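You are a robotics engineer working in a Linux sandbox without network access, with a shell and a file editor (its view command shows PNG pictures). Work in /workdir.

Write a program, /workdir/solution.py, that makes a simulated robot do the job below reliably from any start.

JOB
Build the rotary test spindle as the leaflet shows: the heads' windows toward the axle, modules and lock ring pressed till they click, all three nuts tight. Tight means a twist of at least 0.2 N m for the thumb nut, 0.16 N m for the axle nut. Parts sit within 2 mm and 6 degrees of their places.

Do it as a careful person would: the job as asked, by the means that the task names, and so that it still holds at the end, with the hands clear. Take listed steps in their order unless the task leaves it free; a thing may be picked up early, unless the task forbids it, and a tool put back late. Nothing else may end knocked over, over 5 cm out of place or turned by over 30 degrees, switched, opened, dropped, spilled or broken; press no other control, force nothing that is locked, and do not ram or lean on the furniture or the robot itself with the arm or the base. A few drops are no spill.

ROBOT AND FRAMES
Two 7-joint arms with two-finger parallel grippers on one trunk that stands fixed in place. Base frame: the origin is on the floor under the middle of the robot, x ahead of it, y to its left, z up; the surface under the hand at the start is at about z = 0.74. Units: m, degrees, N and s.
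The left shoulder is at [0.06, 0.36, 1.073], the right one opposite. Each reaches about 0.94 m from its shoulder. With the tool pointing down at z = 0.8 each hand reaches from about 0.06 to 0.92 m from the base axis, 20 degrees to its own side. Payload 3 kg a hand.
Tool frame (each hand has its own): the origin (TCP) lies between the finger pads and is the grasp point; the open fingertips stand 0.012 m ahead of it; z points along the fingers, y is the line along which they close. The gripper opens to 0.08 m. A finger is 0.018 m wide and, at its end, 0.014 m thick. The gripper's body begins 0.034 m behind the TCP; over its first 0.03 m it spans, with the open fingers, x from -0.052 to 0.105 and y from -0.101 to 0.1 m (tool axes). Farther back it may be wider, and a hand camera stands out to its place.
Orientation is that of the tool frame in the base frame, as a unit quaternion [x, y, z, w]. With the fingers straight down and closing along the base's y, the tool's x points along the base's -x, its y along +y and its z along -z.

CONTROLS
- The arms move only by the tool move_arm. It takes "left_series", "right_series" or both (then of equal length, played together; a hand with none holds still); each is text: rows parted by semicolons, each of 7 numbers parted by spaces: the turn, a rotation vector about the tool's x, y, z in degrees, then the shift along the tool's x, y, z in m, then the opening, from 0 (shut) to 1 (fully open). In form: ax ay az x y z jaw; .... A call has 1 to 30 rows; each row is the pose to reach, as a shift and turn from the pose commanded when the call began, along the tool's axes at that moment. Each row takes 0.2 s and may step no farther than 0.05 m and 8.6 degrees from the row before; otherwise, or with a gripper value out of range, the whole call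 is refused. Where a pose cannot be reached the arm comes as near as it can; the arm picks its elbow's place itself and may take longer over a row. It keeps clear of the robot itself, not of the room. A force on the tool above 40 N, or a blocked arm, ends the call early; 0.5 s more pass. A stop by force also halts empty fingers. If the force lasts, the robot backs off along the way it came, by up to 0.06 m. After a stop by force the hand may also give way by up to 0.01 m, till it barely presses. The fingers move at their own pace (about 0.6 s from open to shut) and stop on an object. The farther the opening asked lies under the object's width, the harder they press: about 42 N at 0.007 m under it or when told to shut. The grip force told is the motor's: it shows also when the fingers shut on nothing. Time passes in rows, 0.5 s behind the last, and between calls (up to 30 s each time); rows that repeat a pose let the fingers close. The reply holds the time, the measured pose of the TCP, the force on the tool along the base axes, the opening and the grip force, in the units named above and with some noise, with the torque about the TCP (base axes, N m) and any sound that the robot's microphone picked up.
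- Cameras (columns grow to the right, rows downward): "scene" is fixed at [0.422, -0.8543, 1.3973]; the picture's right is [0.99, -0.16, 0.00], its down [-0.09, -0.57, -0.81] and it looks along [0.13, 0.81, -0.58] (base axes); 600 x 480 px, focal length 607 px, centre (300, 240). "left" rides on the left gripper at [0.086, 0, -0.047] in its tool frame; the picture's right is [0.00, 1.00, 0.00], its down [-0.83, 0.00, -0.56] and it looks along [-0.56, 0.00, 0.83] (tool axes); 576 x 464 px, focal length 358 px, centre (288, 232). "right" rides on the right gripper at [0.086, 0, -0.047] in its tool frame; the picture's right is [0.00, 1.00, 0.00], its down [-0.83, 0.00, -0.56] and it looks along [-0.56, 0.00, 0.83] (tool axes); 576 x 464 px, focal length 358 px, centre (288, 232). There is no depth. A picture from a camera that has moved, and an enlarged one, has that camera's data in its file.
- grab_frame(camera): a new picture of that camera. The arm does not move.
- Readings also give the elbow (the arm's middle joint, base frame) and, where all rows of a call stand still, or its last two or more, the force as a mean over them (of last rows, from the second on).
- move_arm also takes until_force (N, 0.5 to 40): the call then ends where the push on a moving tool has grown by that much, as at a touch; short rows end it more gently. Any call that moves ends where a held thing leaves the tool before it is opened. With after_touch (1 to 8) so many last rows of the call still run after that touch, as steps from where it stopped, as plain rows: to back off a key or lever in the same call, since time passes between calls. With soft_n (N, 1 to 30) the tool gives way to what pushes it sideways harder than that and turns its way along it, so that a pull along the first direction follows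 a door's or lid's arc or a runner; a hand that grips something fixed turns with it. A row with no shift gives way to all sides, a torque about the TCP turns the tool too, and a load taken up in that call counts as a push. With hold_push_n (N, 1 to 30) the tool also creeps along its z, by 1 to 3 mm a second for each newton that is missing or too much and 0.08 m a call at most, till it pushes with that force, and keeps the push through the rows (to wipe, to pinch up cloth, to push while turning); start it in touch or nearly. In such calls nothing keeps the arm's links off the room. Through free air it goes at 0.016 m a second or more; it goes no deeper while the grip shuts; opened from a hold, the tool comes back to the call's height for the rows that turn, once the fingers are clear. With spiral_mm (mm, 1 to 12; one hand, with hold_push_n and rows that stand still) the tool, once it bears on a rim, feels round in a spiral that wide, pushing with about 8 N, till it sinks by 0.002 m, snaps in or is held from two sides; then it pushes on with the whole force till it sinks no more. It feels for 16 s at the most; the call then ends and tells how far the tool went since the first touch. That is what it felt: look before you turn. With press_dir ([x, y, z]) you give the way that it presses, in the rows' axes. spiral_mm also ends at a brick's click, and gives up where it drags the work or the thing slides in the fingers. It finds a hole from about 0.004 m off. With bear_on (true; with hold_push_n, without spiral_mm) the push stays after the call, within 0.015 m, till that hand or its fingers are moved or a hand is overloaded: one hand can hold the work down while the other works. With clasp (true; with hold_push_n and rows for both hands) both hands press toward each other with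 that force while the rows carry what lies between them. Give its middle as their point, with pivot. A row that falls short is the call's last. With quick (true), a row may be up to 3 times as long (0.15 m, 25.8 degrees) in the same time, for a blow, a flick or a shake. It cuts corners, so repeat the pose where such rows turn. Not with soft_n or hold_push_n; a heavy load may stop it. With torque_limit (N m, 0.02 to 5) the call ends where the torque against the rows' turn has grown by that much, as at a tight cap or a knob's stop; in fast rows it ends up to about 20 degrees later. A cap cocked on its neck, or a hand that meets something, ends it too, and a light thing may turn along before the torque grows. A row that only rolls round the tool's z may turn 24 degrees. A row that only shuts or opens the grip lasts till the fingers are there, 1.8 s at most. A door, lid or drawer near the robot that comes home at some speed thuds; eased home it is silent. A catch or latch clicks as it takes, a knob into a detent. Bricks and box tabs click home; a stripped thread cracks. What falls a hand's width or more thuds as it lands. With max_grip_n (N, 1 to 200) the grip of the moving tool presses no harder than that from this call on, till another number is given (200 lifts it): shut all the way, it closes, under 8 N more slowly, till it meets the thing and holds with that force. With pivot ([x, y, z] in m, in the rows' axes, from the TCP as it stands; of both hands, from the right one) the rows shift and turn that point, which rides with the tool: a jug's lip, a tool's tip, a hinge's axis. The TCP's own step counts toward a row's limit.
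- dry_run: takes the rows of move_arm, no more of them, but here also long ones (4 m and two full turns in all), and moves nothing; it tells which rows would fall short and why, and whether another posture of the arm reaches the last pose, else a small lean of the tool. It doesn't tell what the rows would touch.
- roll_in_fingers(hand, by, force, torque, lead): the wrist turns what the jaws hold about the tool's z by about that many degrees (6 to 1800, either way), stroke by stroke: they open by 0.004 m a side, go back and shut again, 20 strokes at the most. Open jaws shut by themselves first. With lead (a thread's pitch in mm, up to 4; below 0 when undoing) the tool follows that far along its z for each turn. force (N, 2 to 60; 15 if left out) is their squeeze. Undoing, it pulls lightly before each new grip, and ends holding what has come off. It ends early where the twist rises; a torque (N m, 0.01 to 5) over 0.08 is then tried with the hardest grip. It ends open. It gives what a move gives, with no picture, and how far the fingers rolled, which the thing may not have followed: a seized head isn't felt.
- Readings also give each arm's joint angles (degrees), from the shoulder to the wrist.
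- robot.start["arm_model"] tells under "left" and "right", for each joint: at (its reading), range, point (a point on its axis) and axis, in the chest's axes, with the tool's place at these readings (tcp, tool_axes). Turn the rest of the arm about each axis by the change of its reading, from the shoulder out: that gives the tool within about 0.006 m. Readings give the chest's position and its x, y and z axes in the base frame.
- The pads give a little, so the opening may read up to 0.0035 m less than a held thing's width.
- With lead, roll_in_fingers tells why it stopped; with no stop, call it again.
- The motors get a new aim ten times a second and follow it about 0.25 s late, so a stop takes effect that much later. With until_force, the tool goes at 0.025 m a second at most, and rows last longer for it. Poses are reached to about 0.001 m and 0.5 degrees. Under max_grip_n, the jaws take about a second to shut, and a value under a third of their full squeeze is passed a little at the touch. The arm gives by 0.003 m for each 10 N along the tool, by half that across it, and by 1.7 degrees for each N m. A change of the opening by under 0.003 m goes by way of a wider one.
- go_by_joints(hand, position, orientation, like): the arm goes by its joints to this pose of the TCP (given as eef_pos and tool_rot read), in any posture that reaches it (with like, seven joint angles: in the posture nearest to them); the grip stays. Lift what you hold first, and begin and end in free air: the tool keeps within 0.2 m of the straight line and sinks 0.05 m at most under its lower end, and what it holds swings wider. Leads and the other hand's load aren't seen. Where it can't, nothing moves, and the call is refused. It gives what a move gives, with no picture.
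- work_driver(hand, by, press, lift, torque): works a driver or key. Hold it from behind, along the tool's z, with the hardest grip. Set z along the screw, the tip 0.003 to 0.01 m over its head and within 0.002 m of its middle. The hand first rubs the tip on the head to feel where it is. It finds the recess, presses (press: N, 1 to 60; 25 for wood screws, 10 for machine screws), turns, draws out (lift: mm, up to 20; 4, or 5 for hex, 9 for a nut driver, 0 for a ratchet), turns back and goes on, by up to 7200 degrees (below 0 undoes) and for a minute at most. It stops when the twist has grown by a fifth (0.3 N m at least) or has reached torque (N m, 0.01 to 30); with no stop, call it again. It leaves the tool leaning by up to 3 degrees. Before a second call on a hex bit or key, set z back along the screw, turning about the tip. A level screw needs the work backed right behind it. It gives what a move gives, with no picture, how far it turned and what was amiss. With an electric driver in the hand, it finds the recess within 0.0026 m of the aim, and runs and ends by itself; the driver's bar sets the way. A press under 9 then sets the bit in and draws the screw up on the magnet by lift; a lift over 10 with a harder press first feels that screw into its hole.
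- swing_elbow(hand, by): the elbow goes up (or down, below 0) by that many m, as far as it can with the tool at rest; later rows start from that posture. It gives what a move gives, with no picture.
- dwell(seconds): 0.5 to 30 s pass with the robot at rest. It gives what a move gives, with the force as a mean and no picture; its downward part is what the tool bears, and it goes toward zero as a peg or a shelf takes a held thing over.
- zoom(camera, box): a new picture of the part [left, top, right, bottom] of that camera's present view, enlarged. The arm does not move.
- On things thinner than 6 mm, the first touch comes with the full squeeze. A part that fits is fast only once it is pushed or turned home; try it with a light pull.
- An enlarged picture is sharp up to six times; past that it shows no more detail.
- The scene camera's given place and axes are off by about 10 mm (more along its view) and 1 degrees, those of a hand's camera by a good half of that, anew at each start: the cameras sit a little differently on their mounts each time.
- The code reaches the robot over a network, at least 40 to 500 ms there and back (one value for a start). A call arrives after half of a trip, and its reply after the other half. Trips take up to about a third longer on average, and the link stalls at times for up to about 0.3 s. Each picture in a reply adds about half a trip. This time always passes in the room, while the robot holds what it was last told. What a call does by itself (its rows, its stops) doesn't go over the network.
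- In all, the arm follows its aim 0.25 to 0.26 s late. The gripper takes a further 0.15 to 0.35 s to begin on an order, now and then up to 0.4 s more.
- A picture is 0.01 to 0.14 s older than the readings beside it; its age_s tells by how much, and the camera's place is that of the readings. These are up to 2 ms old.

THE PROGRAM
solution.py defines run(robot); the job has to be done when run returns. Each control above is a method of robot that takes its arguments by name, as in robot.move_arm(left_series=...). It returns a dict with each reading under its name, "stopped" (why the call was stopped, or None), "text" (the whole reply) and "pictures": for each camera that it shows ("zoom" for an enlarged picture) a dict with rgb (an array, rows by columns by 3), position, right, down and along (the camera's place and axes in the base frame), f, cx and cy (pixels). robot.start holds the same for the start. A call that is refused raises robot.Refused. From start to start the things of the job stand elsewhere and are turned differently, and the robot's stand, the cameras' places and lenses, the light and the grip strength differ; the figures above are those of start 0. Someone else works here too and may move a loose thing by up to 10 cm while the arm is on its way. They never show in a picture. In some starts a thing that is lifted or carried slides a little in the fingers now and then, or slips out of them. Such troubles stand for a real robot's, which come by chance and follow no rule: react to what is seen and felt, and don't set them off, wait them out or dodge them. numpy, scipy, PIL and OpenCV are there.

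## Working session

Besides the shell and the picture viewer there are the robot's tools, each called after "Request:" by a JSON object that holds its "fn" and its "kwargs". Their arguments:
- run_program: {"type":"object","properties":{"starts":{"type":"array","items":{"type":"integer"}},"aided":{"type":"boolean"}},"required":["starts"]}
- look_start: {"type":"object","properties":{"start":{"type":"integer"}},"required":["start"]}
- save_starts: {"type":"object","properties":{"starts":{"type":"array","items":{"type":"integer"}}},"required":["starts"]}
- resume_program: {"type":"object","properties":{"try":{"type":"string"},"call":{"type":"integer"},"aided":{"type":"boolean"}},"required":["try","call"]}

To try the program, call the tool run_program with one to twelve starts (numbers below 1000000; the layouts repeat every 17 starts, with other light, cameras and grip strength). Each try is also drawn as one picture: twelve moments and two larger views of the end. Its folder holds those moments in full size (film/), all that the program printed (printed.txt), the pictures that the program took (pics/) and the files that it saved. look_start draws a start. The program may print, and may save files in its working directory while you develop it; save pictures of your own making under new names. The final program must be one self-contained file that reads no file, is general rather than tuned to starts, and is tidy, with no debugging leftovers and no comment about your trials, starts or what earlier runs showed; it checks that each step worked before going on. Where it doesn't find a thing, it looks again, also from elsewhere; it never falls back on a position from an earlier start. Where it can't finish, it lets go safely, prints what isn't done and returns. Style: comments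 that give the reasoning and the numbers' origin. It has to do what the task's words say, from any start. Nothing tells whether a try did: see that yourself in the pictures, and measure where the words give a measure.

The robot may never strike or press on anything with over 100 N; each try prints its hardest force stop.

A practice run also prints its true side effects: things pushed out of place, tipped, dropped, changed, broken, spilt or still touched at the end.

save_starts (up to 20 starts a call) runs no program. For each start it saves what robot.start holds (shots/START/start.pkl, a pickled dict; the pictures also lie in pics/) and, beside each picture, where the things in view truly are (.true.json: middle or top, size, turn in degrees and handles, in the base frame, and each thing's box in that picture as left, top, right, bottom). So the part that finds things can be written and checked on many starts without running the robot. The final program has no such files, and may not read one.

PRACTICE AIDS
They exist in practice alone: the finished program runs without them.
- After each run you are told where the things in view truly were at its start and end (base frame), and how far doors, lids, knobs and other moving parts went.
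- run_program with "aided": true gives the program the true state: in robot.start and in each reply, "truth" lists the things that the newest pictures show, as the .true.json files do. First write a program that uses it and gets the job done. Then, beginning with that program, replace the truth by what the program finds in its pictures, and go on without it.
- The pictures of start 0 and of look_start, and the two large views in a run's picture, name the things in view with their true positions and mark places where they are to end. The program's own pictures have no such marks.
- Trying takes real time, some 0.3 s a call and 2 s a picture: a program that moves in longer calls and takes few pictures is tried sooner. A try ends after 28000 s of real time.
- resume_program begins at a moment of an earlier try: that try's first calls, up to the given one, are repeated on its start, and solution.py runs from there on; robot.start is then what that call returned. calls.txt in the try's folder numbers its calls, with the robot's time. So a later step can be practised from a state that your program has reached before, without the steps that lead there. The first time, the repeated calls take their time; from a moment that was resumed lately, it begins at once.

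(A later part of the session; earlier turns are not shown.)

```bash
cd /workdir && cat src/c_parts.py src/d_arm.py
```

```text
# ------------------------------------------------------------------------- the kit
# All sizes are in mm, measured on the parts in enlarged pictures. A part's frame has its origin in
# the middle of its foot. The plate's lies at the axle's foot, with x toward the sockets.

BLUE_INSIDE = (0.7, 0, -0.7)
BRASS_INSIDE = (-0.5, -0.3, 0.8)
RED_INSIDE = (-0.8, 0.4, 0.4)
GREEN_INSIDE = (0.5, -0.8, 0.3)
PINK_INSIDE = (-1.0, 1.0, 0)


def body(outline, low, high, change, hole=None, bevel=0.0):
    return silhouette(outline, low, high, change, hole, bevel), Prism(outline, low, high, hole)


def shape_of(bodies, markings=(), unseen=()):
    """`unseen` are prisms whose outline is too faint to be used, such as those that mirror the bench."""
    return Shape([edges for edges, _ in bodies] + list(markings), [prism for _, prism in bodies] + list(unseen))


BENCH_HEIGHT = 0.74     # as the task gives it; it is felt more exactly in each run
PLATE_THICK = 16 * MM
STUD, DOWEL, POCKET = 80, 65, 44.5      # from the axle, to either side
SOCKET, LEVEL_RING = (50, 66), (-48, -66)
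STUD_TOP, AXLE_TOP = 21.5, 60

PLATE = shape_of(
    [body(circle(28.8, *LEVEL_RING, 40), 0.1, 2.1, DARK_INSIDE, circle(22.8, *LEVEL_RING, 40))]
    + [body(rectangle(18.7, 38.7, SOCKET[0], side * SOCKET[1]), -0.1, 6.8, DARK_INSIDE) for side in SIDES],
    [marking(rectangle(139.6, 199.6), -0.8, LIGHT_INSIDE)] * 2,
    [Prism(circle(16), 0, 21.5), Prism(circle(10), 21.5, 49), Prism(circle(6), 49, AXLE_TOP)]
    + [Prism(circle(6, 0, side * STUD), 0, STUD_TOP) for side in SIDES]
    + [Prism(circle(4, 0, side * DOWEL), 0, 8.5) for side in SIDES])
PLATE_SLAB = Prism(rectangle(140, 200), -16, 0)

BENCH_TOP = Prism(rectangle(3000, 3000), -100, 0)

TRAY = Shape([marking(rectangle(210, 270), 6, PINK_INSIDE)],
             [Prism(rectangle(4, 270, side * 103, 0), 0, 8) for side in SIDES]
             + [Prism(rectangle(210, 4, 0, side * 133), 0, 8) for side in SIDES])
TRAY_OUTLINE = shape_of([body(rectangle(210, 270), 0, 8, PINK_INSIDE, bevel=1)])
TRAY_SLAB = Prism(rectangle(210, 270), 0, 4)

# The leaflet leans back on a wedge; its frame lies in the middle of its foot, x toward its back.
LEAFLET_FACE = frame((0, 0, 4 * MM), (0, -62, 0))
LEAFLET = Shape([moved(marking(rectangle(330, 424, 165), 0, LIGHT_INSIDE), LEAFLET_FACE)], [])
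LEAFLET_FOOT = Shape([moved(marking(rectangle(70, 424, 35), 0, LIGHT_INSIDE)[samples], LEAFLET_FACE)
                      for samples in [slice(0, 42, 2)] + [slice(14, 28)] * 2], [])
LEAFLET_STAND = Prism(np.array([[-3, 0], [195, 0], [195, 310], [160, 310]]), -213, 213)
STAND_ON_LEAFLET = frame(turn=(90, 0, 0))


class Kind:
    """A kind of part: how it looks and where it is held.

    colour: the kind of patch by which it is first noticed; period: after how many degrees it looks
    the same, 0 if round; widths: across y and, if it can be held that way too, across x;
    tips: the fingertips' height over its foot; along: where on its x it is held.
    """

    def __init__(self, name, colour, period, widths, tips, shape, along=0):
        self.name, self.colour, self.period, self.shape = name, colour, period, shape
        self.widths, self.tips, self.along = np.array(widths) * MM, tips * MM, along * MM
        self.corners = np.concatenate([prism.corners for prism in shape.prisms])
        self.height = self.corners[:, 2].max()
        self.radius = length(self.corners[:, :2]).max()
        self.points = np.concatenate([self.corners, shape.edges[::2, POINT]])
        # After a fall it may lie on any face or lean on something; these are rotation vectors from upright.
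        axes = np.array([(0, 1, 0), (1, 0, 0), (0, -1, 0), (-1, 0, 0)][:4 if period else 1])
        angles = (30, 60, 90) if period else (22, 45, 68, 90, 120, 150)
        self.tilts = [(0, 0, 0), (0, 180, 0)] + [axis * angle for axis in axes for angle in angles]


# The bracket's and the head's x point away from the axle: pocket and window are at negative x.
BRACKET = Kind("head bracket", "blue", 360, [24, 63], 2, shape_of(
    [body(rectangle(63.2, 24.1), 0, 11.5, BLUE_INSIDE, bevel=0.3),
     body(rectangle(28.4, 20, -17.4), 11.5, 14.4, BLUE_INSIDE)],
    [marking(circle(6.7, 19.5, 0, 20), 11.5, DARK_INSIDE), marking(circle(4.6, 4.5, 0, 14), 11.5, DARK_INSIDE)]),
    along=13)
HEAD = Kind("read head", "dark", 360, [12.4, 20.5], 4, shape_of(
    [body(rectangle(20.5, 12.4), 0, 10, DARK_INSIDE, bevel=0.4)],
    [marking(rectangle(8.9, 8.3, -3.95), 10.1, LIGHT_INSIDE), marking(rectangle(5.9, 5.6, -3.95), 10.1, ANY),
     marking(rectangle(7.6, 6.3, 5.55, -2.5), 10.1, LIGHT_INSIDE)]))
MODULE = Kind("interface module", "dark", 180, [12, 32], 15, shape_of(
    [body(rectangle(32, 12), 0, 32, DARK_INSIDE, bevel=0.5)],
    [marking(circle(3.9, corners=24), 32.2, GREEN_INSIDE)]
    + [moved(marking(rectangle(24, 11.2, 0, 20.8), 6.1, LIGHT_INSIDE), flat((0, 0, 0), yaw) @ frame(turn=(90, 0, 0)))
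       for yaw in (0, 180)]))
THUMB_NUT = Kind("thumb nut", "yellow", 0, [25], 6, shape_of(
    [body(circle(25.4), 3.6, 13.6, BRASS_INSIDE, bevel=0.6)],
    [marking(circle(6.4, corners=16), 13.3, DARK_INSIDE)], [Prism(circle(14), 0, 3.6)]))
LEVEL = Kind("bubble level", "yellow", 0, [22], 3.5, shape_of(
    [body(circle(22.1), 0, 12, DARK_INSIDE, bevel=0.6)],
    [marking(circle(17.6), 12, LIGHT_INSIDE), marking(circle(17.6, corners=30), 12, BRASS_INSIDE)]))
BEARING = Kind("ball bearing", "light", 0, [26], 1.5, shape_of(
    [], [marking(circle(22.1), 8, DARK_INSIDE), marking(circle(14.8), 8, LIGHT_INSIDE),
         marking(circle(25.9, corners=30), 7.6, LIGHT_INSIDE)], [Prism(circle(26), 0, 8)]))
SPACER = Kind("bearing spacer", "yellow", 0, [16], 2.5, shape_of(
    [body(circle(16), 0, 12, BRASS_INSIDE, bevel=0.5)], [marking(circle(11, corners=16), 11.7, DARK_INSIDE)]))
HUB = Kind("spindle hub", "light", 0, [34.5], 17, shape_of(
    [body(circle(48), 0, 3.2, LIGHT_INSIDE, bevel=0.4), body(circle(34.6), 3.2, 34, ANY, bevel=0.4)],
    [marking(circle(20.9), 34, DARK_INSIDE), marking(circle(34.2), 33.9, LIGHT_INSIDE)]))
DISC = Kind("code disc", "dark", 0, [50], 3, shape_of(
    [body(circle(50.2), 1.3, 11.4, DARK_INSIDE, circle(36.5), 0.5)],
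    [marking(circle(108), 1.2, ANY)], [Prism(circle(108), 0, 1.5, circle(36.5))]))
LOCK_RING = Kind("lock ring", "red", 0, [48], 2, shape_of(
    [body(circle(48.2), 0, 11.1, RED_INSIDE, circle(35), 0.8)]))
AXLE_NUT = Kind("axle nut", "dark", 0, [30], 8, shape_of(
    [body(circle(30.1), 6.5, 18.5, DARK_INSIDE, bevel=0.6)],
    [marking(circle(6.6, corners=20), 18.1, DARK_INSIDE)], [Prism(circle(16), 0, 6.5)]))
KINDS = (DISC, HUB, LOCK_RING, BRACKET, LEVEL, BEARING, THUMB_NUT, SPACER, MODULE, AXLE_NUT, HEAD)


class Step:
    """One part of the leaflet, and its seat on the plate.

    entry: the height over the plate at which its foot first meets its guide (stud, pocket, socket, axle);
    caught: how far over its seat it may still be when it has got into that guide, which for a nut is
    where the thread begins and for a module where its latch does; torque: a nut's twist in N m.
    """

    def __init__(self, kind, place, yaw=0, entry=AXLE_TOP, caught=1.2, clicks=False, torque=0.0):
        self.kind, self.seat = kind, flat(np.array(place) * MM, yaw)
        self.depth, self.caught = (entry - place[2]) * MM, caught * MM
        self.clicks, self.torque = clicks, torque


# The leaflet's order. The bracket's hole for the stud lies 19.5 mm from its middle. The heights add
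# up from the axle's shoulder at 22 mm and the parts' sizes.
STEPS = ([Step(BRACKET, (0, side * (STUD - 19.5), 0), side * 90, STUD_TOP) for side in SIDES]
         + [Step(THUMB_NUT, (0, side * STUD, 12), 0, STUD_TOP, 7.4, torque=0.2) for side in SIDES]
         + [Step(HEAD, (0, side * POCKET, 11.6), side * 90, 14.4, 0.9) for side in SIDES]
         + [Step(LEVEL, (*LEVEL_RING, 0), 0, 3, 0.8)]
         + [Step(MODULE, (SOCKET[0], side * SOCKET[1], 0), 90, 8, 6.3, clicks=True) for side in SIDES]
         + [Step(BEARING, (0, 0, 22)), Step(SPACER, (0, 0, 30)), Step(BEARING, (0, 0, 42)),
            Step(HUB, (0, 0, 20)), Step(DISC, (0, 0, 24)), Step(LOCK_RING, (0, 0, 36.3), caught=2.5, clicks=True),
            Step(AXLE_NUT, (0, 0, 50), caught=7.6, torque=0.16)])


# ------------------------------------------------------------------------- the hand
# Its sizes, in mm and in the tool frame, are from the data sheet and from pictures of one hand by the other.

OPEN, FINGER_WIDTH = 0.08, 0.018
TIPS = 0.0123       # the fingertips touch this far ahead of the TCP


def finger_prisms(opening):
    """Both fingers: the pad with its backing, then the shank that slants outward."""
    half = opening / MM / 2
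    return [prism for side in SIDES for prism in (
        Prism(rectangle(18, 14.5, 0, side * (half + 7.25)), -6.5, TIPS / MM),
        Prism(rectangle(20, 11, 0, side * (half + 14)), -14, -6.5),
        Prism(rectangle(21, 15.5, 0, side * (half + 18.5)), -35, -14))]


def box_points(xs, ys, zs, spacing):
    """Points all over a box's faces."""
    lines = [np.linspace(low, high, int(np.ceil((high - low) / spacing)) + 1) for low, high in (xs, ys, zs)]
    points = np.stack(np.meshgrid(*lines), axis=-1).reshape(-1, 3)
    return points[np.any((points == points.min(axis=0)) | (points == points.max(axis=0)), axis=1)] * MM


FINGER_POINTS = np.concatenate([box_points(*np.column_stack([prism.corners.min(axis=0), prism.corners.max(axis=0)]) / MM, 3)
                                for prism in finger_prisms(0)[:3]])
HAND_POINTS = np.concatenate([box_points((-21, 21), (-102, 102), (-35, -35), 5),        # the body's underside
                              box_points((-22, 22), (-102, 102), (-125, -35), 12),      # the body
                              box_points((-53, -22), (-24, 24), (-84, -42), 6),         # the box on its back
                              box_points((74, 110), (-14, 14), (-85, -49), 6),          # the camera
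                              box_points((22, 74), (-8, 8), (-100, -70), 8),            # its strut
                              box_points((-44, 75), (-75, 75), (-150, -110), 25),       # the wrist and its handle
                              box_points((-46, 46), (-46, 46), (-260, -150), 25)])


def finger_points(opening):
    one = FINGER_POINTS + (0, opening / 2, 0)
    return np.concatenate([one, one * (1, -1, 1)])


class Fingertips(Shape):
    """The open fingers' ends as their own camera sees them: a dark pad and its light backing each."""

    def __init__(self):
        patches = [marking(rectangle(15.3, wide, -2.4, side * (OPEN / MM / 2 + middle)), 8.8, change)[:42:2]
                   for side in SIDES for wide, middle, change in ((9.5, 4.75, DARK_INSIDE), (5, 12, LIGHT_INSIDE))]
        super().__init__([moved(patch, frame(turn=(0, 90, 0))) for patch in patches], [])

    def visible(self, view, pose, clipped=True):
        return self.edges


FINGERTIPS = Fingertips()


# ------------------------------------------------------------------------- one arm

class Trouble(Exception):
    """A step did not work out; it may be tried again."""


def tool_angles(pose):
    """A tool pose as a heading and, after it, a lean (a level rotation vector), both in degrees."""
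    axis = np.cross(-UP, pose[:3, 2])
    lean = unit(axis) * np.degrees(np.arctan2(length(axis), -pose[2, 2]))
    return yaw_of(frame(turn=-lean) @ pose), lean


class Aim:
    """The commanded pose, from which a call's rows count. The robot doesn't tell it.

    The joints move in steps, so a reading scatters round it by 0.5 mm and 0.2 degrees. It is
    therefore carried on from call to call, and readings in free air correct it as in a Kalman filter.
    """

    SCATTER = np.diag([0.5] * 3 + [0.2] * 3) ** 2

    def __init__(self, pose):
        self.pose, self.doubt = pose, self.SCATTER.copy()

    def go(self, pose):
        lever = np.eye(6)
        lever[:3, 3:] = np.cross(np.radians(np.eye(3)), (pose[:3, 3] - self.pose[:3, 3]) / MM).T
        self.pose, self.doubt = pose, lever @ self.doubt @ lever.T + 0.002 * self.SCATTER

    def stop(self, goal, reading):
        """After a stop it lies on the row's line, as far along as the tool got."""
        way = unit(goal[:3, 3] - self.pose[:3, 3])
        self.go(shifted(self.pose, way * (way @ (reading[:3, 3] - self.pose[:3, 3]))))
        self.doubt[:3, :3] += np.outer(way, way)

    def sink(self, z):
        """After a push only its height is new."""
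        self.pose = at_height(self.pose, z)
        self.doubt[2, 2] += 1

    def correct(self, reading):
        miss = np.r_[(reading[:3, 3] - self.pose[:3, 3]) / MM, turn_of(reading @ inverse(self.pose))]
        weight = np.linalg.inv(self.doubt + self.SCATTER)
        if miss @ weight @ miss > 40:       # far beyond the scatter: the track is lost
            self.pose, self.doubt = reading, self.SCATTER.copy()
            return
        change = self.doubt @ weight @ miss
        self.pose = shifted(turned(self.pose, change[3:]), change[:3] * MM)
        self.doubt = self.doubt - self.doubt @ weight @ self.doubt


class Arm:
    STEP, TURN = 0.045, 8.0     # a row may go 0.05 m and 8.6 degrees
    GIVE = np.array([0.15, 0.15, 0.3]) * MM     # for each newton, with the tool pointing down

    def __init__(self, robot, side):
        self.robot, self.side = robot, side
        self.sign = 1 if side == "left" else -1
        self.shoulder = np.add(robot.start["chest position"], robot.start["arm_model"][side]["point"][0])
        self.rest = pointing_down((0.40, 0.46 * self.sign, 1.03), 0, -12)
        self.mount = CAMERA
        self.opening = OPEN
        self.clicks = 0
        self.mishaps = []
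        self.read(robot.start)
        self.first_posture = self.posture
        self.aim = Aim(self.pose)
        self.told_errors = []
        first = robot.start["pictures"][side]
        self.focal, self.centre = first["f"], np.array([first["cx"], first["cy"]])

    def read(self, reply):
        self.clicks += any(sound in str(reply.get("heard")) for sound in ("snap", "click"))
        self.posture = list(reply[self.side + "_joint angles"])
        self.pose = frame(reply[self.side + "_eef_pos"])
        self.pose[:3, :3] = Rotation.from_quat(reply[self.side + "_tool_rot"]).as_matrix()
        self.force = np.array(reply[self.side + "_force"])
        self.width = reply[self.side + "_gripper_width"]

    @property
    def unloaded(self):
        """Where the tool would be without the force on it."""
        return shifted(self.pose, -self.GIVE * self.force)

    def look(self, at=None, radius=0.0):
        """A picture from this hand's camera, enlarged round a place if one is given."""
        if at is None:
            picture = self.robot.grab_frame(camera=self.side)["pictures"][self.side]
        else:
            seen = apply(inverse(self.pose @ self.mount), at)
            half = self.centre * np.clip(radius * self.focal / seen[2] / self.centre[1], 1 / 5, 1)
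            middle = np.clip(self.centre + seen[:2] * self.focal / seen[2], half, 2 * self.centre - half)
            box = np.r_[middle - half, middle + half].round(3).tolist()
            picture = self.robot.zoom(camera=self.side, box=box)["pictures"]["zoom"]
        # The camera's data and the tool's reading differ by a constant shift and turn, and each has
        # 0.15 mm of noise of its own; once the constant is taken out, their mean is better than either.
        told, read = told_camera(picture), self.pose @ CAMERA
        self.told_errors.append(np.r_[(told - read)[:3, 3], turn_of(told @ inverse(read))])
        half = (self.told_errors[-1] - np.median(self.told_errors, axis=0)) / 2
        camera = shifted(turned(read, half[3:]), half[:3])
        view = View(picture, camera @ inverse(CAMERA), self.mount)
        view.hiding = [(finger, view.tool) for finger in finger_prisms(self.width)]
        return view

    def bearing(self, place):
        return np.degrees(np.arctan2(place[1] - self.shoulder[1], place[0] - self.shoulder[0]))

    def wrist_turn(self, pose):
        """How far the last joint is from the middle of its range, which is 164 degrees either way."""
        wrist = apply(pose, (0, 0, -0.207))
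        return wrap(tool_angles(pose)[0] - self.bearing(wrist) + 45 * self.sign)

    def stretch(self, pose):
        """From shoulder to wrist, which lies 0.207 m behind the TCP and 0.088 m beside the tool's axis."""
        to_axis = apply(pose, (0, 0, -0.207)) - self.shoulder
        along = to_axis @ pose[:3, 2]
        return np.hypot(along, length(to_axis - along * pose[:3, 2]) - 0.088)

    def reaches(self, pose):
        """Whether the pose leaves some room (fully stretched, the arm measures 0.719 m) and keeps off the other arm."""
        return 0.24 < self.stretch(pose) < 0.708 and abs(self.wrist_turn(pose)) < 152 and pose[1, 3] * self.sign > -0.27

    def strain(self, pose):
        """A cost for being near the arm's limits."""
        return (self.wrist_turn(pose) / 130) ** 2 + (self.stretch(pose) / 0.68) ** 6

    def mishaps_near(self, pose):
        """How often things went wrong with the tool in about this pose, so that another is tried."""
        return sum(apart(pose, other) < 0.09 and length(turn_of(inverse(pose) @ other)) < 20 for other in self.mishaps)

    def between(self, start, goal, step=STEP):
        """Poses, a row apart, on the straight way; the heading goes round the way that the wrist allows."""
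        (yaw, lean), (goal_yaw, goal_lean) = tool_angles(start), tool_angles(goal)
        by_wrist = self.wrist_turn(goal) - self.wrist_turn(start)
        turn = wrap(goal_yaw - yaw)
        if abs(turn) > 12:
            turn = by_wrist + wrap(turn - by_wrist)
        shift = goal[:3, 3] - start[:3, 3]
        count = int(np.ceil(max(length(shift) / step, (abs(turn) + length(goal_lean - lean)) / self.TURN, 1)))
        return [frame(start[:3, 3] + share * shift, lean + share * (goal_lean - lean))
                @ pointing_down((0, 0, 0), yaw + share * turn) for share in np.arange(1, count + 1) / count]

    def way(self, goals, step=STEP):
        """Rows through the goals; each corner is held for a row, or the lagging arm would cut it."""
        poses = [self.aim.pose]
        for goal in goals:
            if not np.allclose(goal, poses[-1], atol=1e-5):
                poses += self.between(poses[-1], goal, step) + [goal]
        return poses[1:-1] or poses

    def send(self, poses, **options):
        """One call that takes the tool through these poses; tells whether it ended at a limit given to it."""
        steps = [inverse(self.aim.pose) @ pose for pose in poses]
        rows = [np.r_[turn_of(step), step[:3, 3], self.opening / OPEN] for step in steps]
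        series = "; ".join(" ".join(f"{number:.6f}" for number in row) for row in rows)
        try:
            reply = self.robot.move_arm(**{self.side + "_series": series}, **options)
        except self.robot.Refused as refusal:
            raise Trouble(f"a move was refused: {refusal}") from refusal
        self.read(reply)
        reason = reply["stopped"]
        if not reason:
            self.aim.go(poses[-1])
        elif "as much as was asked" in reason:
            self.aim.stop(poses[-1], self.pose)
        else:
            self.aim = Aim(self.pose)
            if "torque grew" not in reason:
                raise Trouble(reason)
        return bool(reason)

    def move(self, *goals, step=STEP):
        """Goes through free air by way of the goals."""
        poses = self.way(goals, step)
        for first in range(0, len(poses), 30):
            self.send(poses[first:first + 30])
            self.aim.correct(self.pose)
        if apart(self.pose, goals[-1]) > 0.008 or length(turn_of(inverse(self.pose) @ goals[-1])) > 4:
            raise Trouble(f"the {self.side} arm fell short of its goal")

    def feel(self, goal, force=3.0, step=3 * MM):
        """Goes slowly toward the goal; tells whether it met something on the way."""
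        met = self.send(self.way([goal], max(step, apart(goal, self.aim.pose) / 29)), until_force=force)
        if not met and length(self.force) < 2:
            self.aim.correct(self.pose)
        return met

    def push(self, force, poses):
        """Goes through the poses while it pushes straight down with this force."""
        down = (inverse(self.aim.pose)[:3, :3] @ -UP).round(5).tolist()
        self.send(poses, hold_push_n=force, press_dir=down)
        self.aim.sink(self.unloaded[2, 3])

    def rub(self, middle, radius, force=4.0):
        """One light turn round a level place, out to this radius and back."""
        angles = np.linspace(0, 2.5 * np.pi, 14)
        radii = radius * np.clip(np.minimum(angles, angles[::-1]) / (0.3 * np.pi), 0, 1)
        places = middle + radii[:, None] * np.column_stack([np.cos(angles), np.sin(angles)])
        self.push(force, [shifted(self.aim.pose, (*(place - self.aim.pose[:2, 3]), 0)) for place in places])

    def relax(self):
        """Gives way to the force on the tool, so that nothing springs when the fingers open."""
        self.send([self.aim.pose] * 3)
        self.send([shifted(self.aim.pose, self.GIVE * self.force)])

    def rolled(self, to, pace, lead=0.0):
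        """Poses, `pace` degrees apart, that roll the tool till the wrist's turn is `to`; it advances `lead` a turn."""
        by = self.wrist_turn(self.aim.pose) - to
        angles = np.linspace(0, by, int(abs(by) / pace) + 2)[1:]
        return [self.aim.pose @ flat(UP * lead * angle / 360, angle) for angle in angles]

    def set_fingers(self, opening):
        self.opening = min(opening, OPEN)
        self.send([self.aim.pose])

    @property
    def twisted(self):
        """The elbow drifts over many moves; with the upper arm turned far, the wrist's range is no longer as reckoned."""
        return abs(self.posture[2]) > 75

    def untwist(self):
        try:
            self.read(self.robot.go_by_joints(hand=self.side, position=self.rest[:3, 3].tolist(), like=self.first_posture,
                                              orientation=Rotation.from_matrix(self.rest[:3, :3]).as_quat().tolist()))
        except self.robot.Refused:
            return
        self.aim = Aim(self.pose)
```

```bash
cd /workdir && cat src/e_see.py src/f_plan.py
```

```text
# ------------------------------------------------------------------------- finding things

def search_all_over(view, shape, z, yaws, cell=4 * MM):
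    """The best score and pose of a large flat thing anywhere in the nearer part of a picture."""
    middle = view.on_plane(view.size * (0.5, 0.4), z)
    return sweep(view, shape, [flat(middle, yaw) for yaw in yaws], 0.34, cell)


def calibrate(views, plate, mount, reaches, rise=20):
    """The camera's mount on the tool and the plate's pose, from views of the plate and the open fingers.

    `rise` is how many mm the plate's height may be off.
    """
    known = inverse(CAMERA) @ mount
    change = np.r_[known[:3, 3] / MM, turn_of(known), np.zeros(6)]
    spread = [8] * 3 + [1] * 3 + [20, 20, rise, 0.01, 0.01, 5]
    # The fingers are too near to be found before the mount is roughly known.
    finger_views = [] if mount is CAMERA else views
    for reach in reaches:
        on_plate = [Match(view.mounted(mount), PLATE, plate @ nudge(change[6:]), reach) for view in views]
        on_fingers = [Match(view, FINGERTIPS, view.tool, reach) for view in finger_views]

        def misses(trial):
            camera, there = CAMERA @ nudge(trial[:6]), plate @ nudge(trial[6:])
            return np.concatenate([match.misses(there, match.view.tool @ camera) for match in on_plate]
                                  + [match.misses(frame(), camera) for match in on_fingers])

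        change = robust_step(misses, change, reach / 3, spread)
        mount = CAMERA @ nudge(change[:6])
    for view in views:
        view.mounted(mount)
    plate = plate @ nudge(change[6:])
    return mount, flat(plate[:3, 3], yaw_of(plate))


def colour_patches(view):
    """Masks of the colours by which parts are first noticed; the bounds leave room for a colour cast."""
    red, green, blue = np.moveaxis(view.smooth + 4, -1, 0)
    small = cv2.resize(green, None, fx=0.25, fy=0.25, interpolation=cv2.INTER_AREA).clip(0, 255).astype(np.uint8)
    around = cv2.resize(cv2.medianBlur(small, 31), tuple(view.size)).astype(float)
    return {"blue": blue > 1.45 * red + 8,
            "red": red > 1.9 * green + 10,
            "yellow": (green > 1.2 * blue + 6) & (red > 1.2 * blue + 6),
            "dark": green < 0.75 * around,
            "light": (green > 1.2 * around) | (green < 0.5 * around)}


def patch_places(view, mask, z, kind):
    """Where on the plane at z the mask has patches that could belong to a part of this kind."""
    closed = cv2.morphologyEx(mask.astype(np.uint8), cv2.MORPH_CLOSE, np.ones((5, 5), np.uint8))
    closed = cv2.morphologyEx(closed * (1 - view.explained), cv2.MORPH_OPEN, np.ones((5, 5), np.uint8))
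    _, _, stats, middles = cv2.connectedComponentsWithStats(closed)
    places = view.on_plane(middles[1:], z)
    areas = stats[1:, cv2.CC_STAT_AREA] * (apply(inverse(view.camera), places)[:, 2] / view.f) ** 2
    shares = areas / (np.pi * min(kind.shape.radius, 0.025) ** 2)
    return view.unhidden(places[(shares > 0.06) & (shares < 6)])


class Part:
    def __init__(self, kind, pose):
        self.kind, self.pose = kind, pose

    @property
    def middle(self):
        return apply(self.pose, UP * self.kind.height / 2)

    def solids(self):
        return self.kind.shape.solids(self.pose)

    def agreement(self, views):
        return agreement(views, self.kind.shape, self.pose)

    def locate(self, view, radius):
        """Corrects its place and heading from a close picture; tells whether it is there."""
        shape, has_heading = self.kind.shape, self.kind.period or tilt_of(self.pose) > 1
        turns = range(0, 360 if has_heading else 1, 10)
        _, pose = sweep(view, shape, [turned(self.pose, UP * turn, self.middle) for turn in turns], radius, 0.5 * MM)
        self.pose = max((fit([view], shape, start, (5, 3, 2), SLIDING if has_heading else SLIDING[:5] + (FIXED,))
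                         for start in (pose, self.pose)), key=lambda fitted: evidence([view], shape, fitted))
        return self.agreement([view]) > 0.6


class Bench:
    """What is known to stand on the bench."""

    def __init__(self, plate):
        self.plate = plate
        self.trays, self.leaflet = [], None
        self.loose, self.built = [], []

    @property
    def z(self):
        return self.plate[2, 3] - PLATE_THICK

    def floor_at(self, place):
        """The height of what a part at this place stands on."""
        for slab, pose in [(PLATE_SLAB, self.plate)] + [(TRAY_SLAB, tray) for tray in self.trays]:
            if slab.distance(apply(inverse(pose), [[*place[:2], pose[2, 3] + slab.high - MM]]))[0] < 0:
                return pose[2, 3] + slab.high
        return self.z

    def standing(self, place, yaw=0.0):
        return flat((*place[:2], self.floor_at(place)), yaw)

    def lying(self, kind, place, attitude):
        """The pose of a part that is turned like `attitude` and touches the floor, with its middle over the place."""
        pose = shifted(attitude, place - Part(kind, attitude).middle)
        return shifted(pose, UP * (self.floor_at(place) - apply(pose, kind.corners)[:, 2].min()))

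    def stands(self, pose):
        return tilt_of(pose) < 4 and abs(pose[2, 3] - self.floor_at(pose[:3, 3])) < 1.5 * MM

    def over_seat(self, step, pose):
        return tilt_of(pose) < 4 and length((pose - self.plate @ step.seat)[:2, 3]) < 3 * MM

    def fixtures(self):
        solids = [(PLATE_SLAB, self.plate)]
        for tray in self.trays:
            solids += TRAY.solids(tray) + [(TRAY_SLAB, tray)]
        if self.leaflet is not None:
            solids.append((LEAFLET_STAND, self.leaflet @ STAND_ON_LEAFLET))
        return solids

    def follow_plate(self, views, start=None):
        """The plate is loose and shifts a little under the work; what is built on it goes along."""
        start = self.plate if start is None else start
        views = [view.behind([solid for part in self.built for solid in part.solids()]) for view in views]
        plate = max((fit(views, PLATE, start, reaches, (3, 3, FIXED, FIXED, FIXED, 2))
                     for reaches in ((8, 5, 3, 2), (30, 20, 12, 8, 5, 3, 2))), key=lambda pose: evidence(views, PLATE, pose))
        seen = agreement(views, PLATE, plate) > 0.6
        note("plate", (plate - self.plate)[:2, 3] * 1e3, plate[:2, 3] * 1e3, yaw_of(plate), agreement(views, PLATE, plate))
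        if seen:
            for part in self.built:
                part.pose = plate @ inverse(self.plate) @ part.pose
            self.plate = plate
        return seen

    def find_trays(self, views):
        self.trays = []
        found = [search_all_over(view, TRAY, self.z, range(0, 180, 4)) for view in views]
        for score, pose in sorted(found, key=lambda pair: -pair[0]):
            if score > 0.4 and all(length(pose[:3, 3] - tray[:3, 3]) > 0.2 for tray in self.trays):
                self.trays.append(fit(views, TRAY_OUTLINE, pose, (8, 5, 3, 2)))

    def find_leaflet(self, views):
        found = [search_all_over(view, LEAFLET_FOOT, self.z, np.arange(yaw - 7, yaw + 8, 1.5))
                 for view in views for yaw in range(-30, 31, 15)]
        found = sorted(found, key=lambda pair: -pair[0])[:8]
        best = max((fit(views, LEAFLET, pose, (20, 12, 8, 5, 3, 2)) for _, pose in found),
                   key=lambda pose: agreement(views, LEAFLET, pose, 2 * MM))
        self.leaflet = best if agreement(views, LEAFLET, best, 2 * MM) > 0.5 else None

    def candidates(self, views, kinds):
        """Parts that the pictures may show, with how well each agrees with all of them; best first."""
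        found = []
        for view in views:
            patches = colour_patches(view)
            for kind in kinds:
                yaws = np.arange(0, kind.period or 1, 12)
                for place in patch_places(view, patches[kind.colour], self.z + 0.7 * kind.height, kind):
                    poses = [self.standing(place, yaw) for yaw in yaws]
                    score, pose = sweep(view, kind.shape, poses, 0.016, kind.shape.radius / 20)
                    if score > 0.3:
                        found.append((score, kind, pose, view))
        parts = []
        for _, kind, pose, view in sorted(found, key=lambda entry: -entry[0]):
            if sum(part.kind is kind and length(part.pose[:3, 3] - pose[:3, 3]) < 0.005 for _, part in parts) < 2:
                pose = fit([view], kind.shape, self.standing(pose[:3, 3], yaw_of(pose)), (3, 2))
                pose = fit(views, kind.shape, pose, (3, 2))
                parts.append((agreement(views, kind.shape, pose), Part(kind, pose)))
        return sorted(parts, key=lambda pair: -pair[0])

    def find_parts(self, views, wanted):
        """Adds the best candidates for the wanted kinds (a list with repeats) to the loose parts."""
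        wanted = list(wanted)
        for score, part in self.candidates(views, set(wanted)):
            if part.kind in wanted and score > 0.4 and clearance(part.middle[None], self.solids()) > 0:
                wanted.remove(part.kind)
                self.loose.append(part)
        return wanted

    def find_all(self, views):
        """Finds the trays, the leaflet and the parts that are not built in yet; gives the kinds that are missing."""
        self.find_trays(views)
        self.find_leaflet(views)
        if self.leaflet is not None:
            for view in views:
                view.hiding.append((LEAFLET_STAND, self.leaflet @ STAND_ON_LEAFLET))
        self.loose = []
        missing = self.find_parts(views, [step.kind for step in STEPS[len(self.built):]])
        note("missing", [kind.name for kind in missing])
        return missing

    def odd_places(self, views, kind):
        """Places with a patch of this kind's colour that no known part accounts for, in more than one picture."""
        for view in views:
            view.explain(self.known_solids())
        places = np.concatenate([patch_places(view, colour_patches(view)[kind.colour], self.z + 0.014, kind)
                                 for view in views])
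        together = length(places[:, None] - places[None]) < 0.018
        return [places[near].mean(axis=0) for near in together if near.sum() > 1]

    def recognise(self, views, kind, place):
        """The part of this kind near the place, in whatever way it lies, or None. It takes pictures from several sides."""
        shape, found = kind.shape, []
        for view in views:
            view.explain(self.known_solids())
        views = [view.behind(self.solids_near(place)) for view in views]

        def best(poses, within=0.6 * MM):
            return max(poses, key=lambda pose: evidence(views, shape, pose, within))

        def refined(pose):
            return fit(views, shape, pose, (10, 7, 5, 3, 2), (10, 10, 10, 15, 15, 15), frame(Part(kind, pose).middle))

        for view, tilt in itertools.product(views, kind.tilts):
            poses = [self.lying(kind, place, turned(frame(turn=tilt), UP * yaw)) for yaw in range(0, 360, 12)]
            found.append((*sweep(view, shape, poses, 0.04, max(shape.radius / 25, 0.7 * MM)), view))
        poses = []
        for _, pose, view in sorted(found, key=lambda entry: -entry[0])[:16]:
            # One picture leaves open how far along the line of sight it is, should it lie on something.
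            sight = view.camera[:3, 3] - Part(kind, pose).middle
            poses.append(refined(best([shifted(pose, sight / sight[2] * rise * MM) for rise in range(-16, 41, 4)], 1.5 * MM)))
        # Its outline may fit as well with another side up; the markings decide.
        pose = best(poses)
        middle = frame(UP * kind.height / 2)
        pose = best(refined(pose @ middle @ frame(turn=turn) @ inverse(middle))
                    for turn in Rotation.create_group("O" if kind.period else "D2").as_rotvec(degrees=True))
        if self.stands(pose):
            pose = fit(views, shape, self.standing(pose[:3, 3], yaw_of(pose)))
        elif not kind.period:       # a round part's y is laid level, for the fingers to close along
            pose = pose @ flat((0, 0, 0), np.degrees(np.arctan2(pose[2, 1], pose[2, 0])))
        part = Part(kind, pose)
        note("recognised", kind.name, part.middle * 1e3, tilt_of(pose), yaw_of(pose), part.agreement(views))
        return part if part.agreement(views) > 0.6 and clearance(part.middle[None], self.solids()) > 0 else None

    def seat_of(self, step, views):
        """Where a step's part belongs. A head belongs in its bracket, which has some play on the dowel."""
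        seat = self.plate @ step.seat
        for bracket in self.built:
            if step.kind is HEAD and bracket.kind is BRACKET and apart(bracket.pose, seat) < BRACKET.radius:
                others = self.known_solids(without=bracket)
                seen = fit([view.behind(others) for view in views], BRACKET.shape, bracket.pose, (6, 4, 3, 2),
                           (1, 1, FIXED, FIXED, FIXED, 3))
                seat = seen @ inverse(bracket.pose) @ seat
        return seat

    def at_seat(self, step, views):
        """The step's part, if the pictures show it on its seat or on the way down to it."""
        shape, seat = step.kind.shape, self.seat_of(step, views)
        views = [view.behind(self.solids_near(seat[:3, 3])) for view in views]
        poses = [fit(views, shape, shifted(seat, UP * height), (5, 3, 2), (0.3, 0.3, 3, FIXED, FIXED, 3 if step.kind.period else FIXED))
                 for height in np.arange(0, step.depth + 2 * MM, 2 * MM)]
        part = Part(step.kind, max(poses, key=lambda pose: evidence(views, shape, pose)))
        note("built", (part.pose - seat)[:3, 3] * 1e3, part.agreement(views))
        return part if part.agreement(views) > 0.5 and length((part.pose - seat)[:2, 3]) < 2 * MM else None

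    def known_solids(self, without=None):
        """The parts, and what is fixed on the plate."""
        parts = [part for part in self.loose + self.built if part is not without]
        return PLATE.solids(self.plate) + [solid for part in parts for solid in part.solids()]

    def solids_near(self, place):
        return [(prism, pose) for prism, pose in self.known_solids()
                if length(apply(pose, prism.middle) - place) < prism.radius + 0.07]

    def solids(self, without=None):
        return self.known_solids(without) + self.fixtures() + [(BENCH_TOP, flat((0, 0, self.z)))]

    def free_spots(self, kind, near):
        """Places on the bare bench that both arms reach easily, the roomiest and nearest first."""
        spots = [np.array([x, y, self.z]) for x in np.arange(0.42, 0.58, 0.025) for y in np.arange(-0.24, 0.25, 0.03)]
        solids = self.known_solids() + self.fixtures()
        rooms = [clearance(spot + UP * [[2 * MM], [8 * MM]], solids, kind.radius + 0.05) for spot in spots]
        ranked = sorted(zip(spots, rooms), key=lambda pair: 0.05 * length((pair[0] - near)[:2]) - pair[1])
        return [spot for spot, room in ranked if room > kind.radius + 0.008]

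    def near_leaflet(self, points):
        return self.leaflet is not None and clearance(points, [(LEAFLET_STAND, self.leaflet @ STAND_ON_LEAFLET)]) < 0.011


# ------------------------------------------------------------------------- choosing grips and ways

# Leaning one way brings the box on the hand's back down to the bench, the other way the camera.
LEANS = (-48, 29)


ROUND_STEP = 10     # degrees between the headings that are tried on a round part


class Grip:
    """A way to hold a part as it lies, and what speaks against it.

    yaw: the tool's heading in the part's frame; down: the way that gravity points, in that frame turned
    by the yaw; lean and cant: how far the tool leans about its closing line and across it; rise: how
    much shallower than usual it holds; aside: how far along the fingers' width from the usual place.
    """

    def __init__(self, kind, yaw, down, lean, cant, rise, aside):
        self.kind, self.yaw, self.cant, self.rise, self.aside = kind, yaw, cant, rise, aside
        self.lean = wrap(lean + np.degrees(np.arctan2(down[0], -down[2])))      # on the part
        self.crosswise = bool(kind.period) and yaw % 180 == 90
        self.width = kind.widths[int(self.crosswise)]
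        # Fingers that come askew need a wider opening; in shutting they turn the part square.
        self.skew = wrap(yaw, 90) if kind.period else 0.0
        self.span = (self.width + FINGER_WIDTH * abs(np.sin(np.radians(self.skew)))) / np.cos(np.radians(self.skew))
        self.overlap = (kind.height - kind.tips - rise + FINGER_WIDTH / 3 * abs(np.sin(np.radians(lean)))
                        - self.width / 2 * abs(np.sin(np.radians(cant))))
        # It is set down as near to upright as the hand can lean; the last 14 degrees it tips by itself.
        self.tilt = next(tilt for tilt in (0, 90, -90, 180, -180) if LEANS[0] - 14 < self.lean - tilt < LEANS[1] + 14)
        self.put_lean = min(max(self.lean - self.tilt, LEANS[0]), LEANS[1])
        self.cost = (np.hypot(lean, self.lean - self.tilt) / 11 + abs(self.tilt) / 6 + 12 * abs(down[1])
                     + abs(self.skew) / 3.5 + abs(cant) / 1.5 + rise / (1.5 * MM)
                     + self.crosswise * self.width / 0.01 + (4 + abs(aside) / 0.01 if aside else 0))

    def on_part(self, yaw, cant):
        kind = self.kind
        middle = (kind.tips + kind.height) / 2
        depth = middle - kind.tips - self.rise
        return (flat((0 if self.crosswise else kind.along, 0, middle), yaw) @ frame(turn=(cant, 0, 0))
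                @ pointing_down((0, 0, 0), 0, self.lean) @ frame((-self.aside, 0, depth - TIPS)))

    def tool(self):
        """The tool's pose in the part's frame before the fingers shut."""
        return self.on_part(self.yaw, self.cant)

    @property
    def held(self):
        """The part's pose in the tool frame once they have."""
        return inverse(self.on_part(self.yaw - self.skew, 0))


def grips_of(kind, gravity):
    """All grips on a part, the easiest first. `gravity` is its direction in the part's frame."""
    skewed = [15, -15, 30, -30, 165, 195, 150, 210] if gravity[2] < -0.95 else []
    leans = (0, 8, -8, 15, -15, 22, -22, LEANS[1], -30, -40, LEANS[0])
    rises = np.arange(0, (kind.height - kind.tips) / 2 + 3 * MM, 1.5 * MM)
    grips = []
    for yaw in [0, 90, 180, 270] + skewed if kind.period else range(0, 360, ROUND_STEP):
        down = apply(flat((0, 0, 0), -yaw), gravity)
        if abs(down[1]) > 0.6:      # the lower finger would have to get under the part
            continue
        lengthwise = bool(kind.period) and yaw % 180 != 90
        asides = [aside for aside in np.array([0, 5, -5, 12, -12, 26, -26]) * MM if abs(aside) < 6 * MM
                  or lengthwise and abs(kind.along + aside * np.cos(np.radians(yaw))) < kind.widths[1] / 2 - 3 * MM]
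        grips += [Grip(kind, yaw, down, *choice) for choice in itertools.product(leans, (0, 9, -9), rises, asides)]
    return sorted((grip for grip in grips if grip.overlap > 2.8 * MM), key=lambda grip: grip.cost)


class Stance:
    """The hand at a part: its pose, how wide it may open there, and what speaks against it."""

    # The fingers' gap to the part and their room to all sides, from ample to tight.
    FITS = ((5 * MM, 4 * MM), (4 * MM, 1.5 * MM), (2 * MM, 0.5 * MM))

    def __init__(self, bench, arm, part, grip, tool):
        self.tool, self.cost = tool, np.inf
        hand = apply(tool, HAND_POINTS)
        if not arm.reaches(tool) or bench.near_leaflet(hand):
            return
        solids = bench.solids(without=part)
        shut = apply(tool, finger_points(grip.width))
        if clearance(shut, solids, MM) < 0.7 * MM or clearance(hand, solids, 2 * MM) < 2 * MM:
            return
        for rank, (gap, room) in enumerate(self.FITS):
            self.opening = grip.span + 2 * gap
            fingers = finger_points(self.opening)
            outward = (np.sign(fingers) * (1, 1, 0)) @ tool[:3, :3].T * (1, 1, 0)
            if clearance(apply(tool, fingers) + room * outward, solids, MM) > 0.7 * MM:
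                self.cost = rank + arm.strain(tool) + 3 * arm.mishaps_near(tool)
                return


class Plan:
    """Which arm takes a part, by which grip, and how it stands there and at the seat.

    Without a stance at the seat, the part is only brought to where it is better to get at.
    """

    DETOUR = 10     # what speaks against that

    def __init__(self, part, arm, grip, take, put=None):
        self.part, self.arm, self.grip, self.take, self.put = part, arm, grip, take, put
        self.cost = grip.cost + take.cost + (put.cost if put else self.DETOUR)


def best_plan(bench, arms, part, step):
    """The easiest way to bring a part to a step's seat or nearer to it, or None."""
    seat = bench.plate @ step.seat
    goals = [turned(seat, UP * yaw) for yaw in range(0, 360, part.kind.period or ROUND_STEP)]
    known_well = bench.stands(part.pose) or bench.over_seat(step, part.pose)
    best, puts = None, {}

    def put(arm, grip, tool):
        """A round part's grips differ only by a turn, so they share their stances at the seat."""
        key = (arm.side, (tool + 1e-7).round(4).tobytes())
        if key not in puts:
            puts[key] = Stance(bench, arm, part, grip, tool)
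        return puts[key]

    for grip, arm in itertools.product(grips_of(part.kind, tuple(-part.pose[2, :3].round(3))), arms):
        # Only plain grips are true enough for fitting, and a nut must be held along its axis.
        plain = known_well and grip.cost < 4 and abs(grip.lean) < (1 if step.torque else 16)
        left = (best.cost if best else np.inf) - grip.cost - (0 if plain else Plan.DETOUR)
        if left <= 0 or not arm.reaches(tool := part.pose @ grip.tool) or arm.strain(tool) >= left:
            continue
        take = Stance(bench, arm, part, grip, tool)
        if take.cost < left:
            ends = [put(arm, grip, goal @ grip.tool) for goal in goals if plain] + [None]
            best = min([Plan(part, arm, grip, take, end) for end in ends] + [best] * bool(best), key=lambda plan: plan.cost)
    return best


NO_LOAD = np.zeros((0, 3))


def free_way(bench, arm, goal, load):
    """Poses by way of which the hand and its load (points in the tool frame) get to the goal, clear of everything."""
    points = np.concatenate([HAND_POINTS[::2], finger_points(arm.opening)[::3], finger_points(arm.width)[::3], load])
    # A part may have been put anywhere, so the way keeps above the tallest of them.
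    solids = bench.solids() + [(BENCH_TOP, flat((0, 0, bench.z + HUB.height)))]
    start = arm.aim.pose

    def clear(poses):
        return all(clearance(apply(pose, points), solids, 11 * MM) > 9 * MM for pose in poses)

    # It goes only as high as needed; round the leaflet it draws back toward the robot.
    for back, height in itertools.product((0, 0.08, 0.16), bench.z + np.arange(0.06, 0.2, 0.01)):
        ends = [at_height(pose, max(pose[2, 3], height)) for pose in (start, goal)]
        vias = [shifted(pose, (-min(back, max(pose[0, 3] - 0.55, 0)), 0, 0)) for pose in ends] if back else []
        way = ends[:1] + vias + ends[1:]
        if clear(way) and all(clear(arm.between(a, b, 0.015)) for a, b in zip(way, way[1:])):
            return way + [goal]
    raise Trouble("there is no free way")
```

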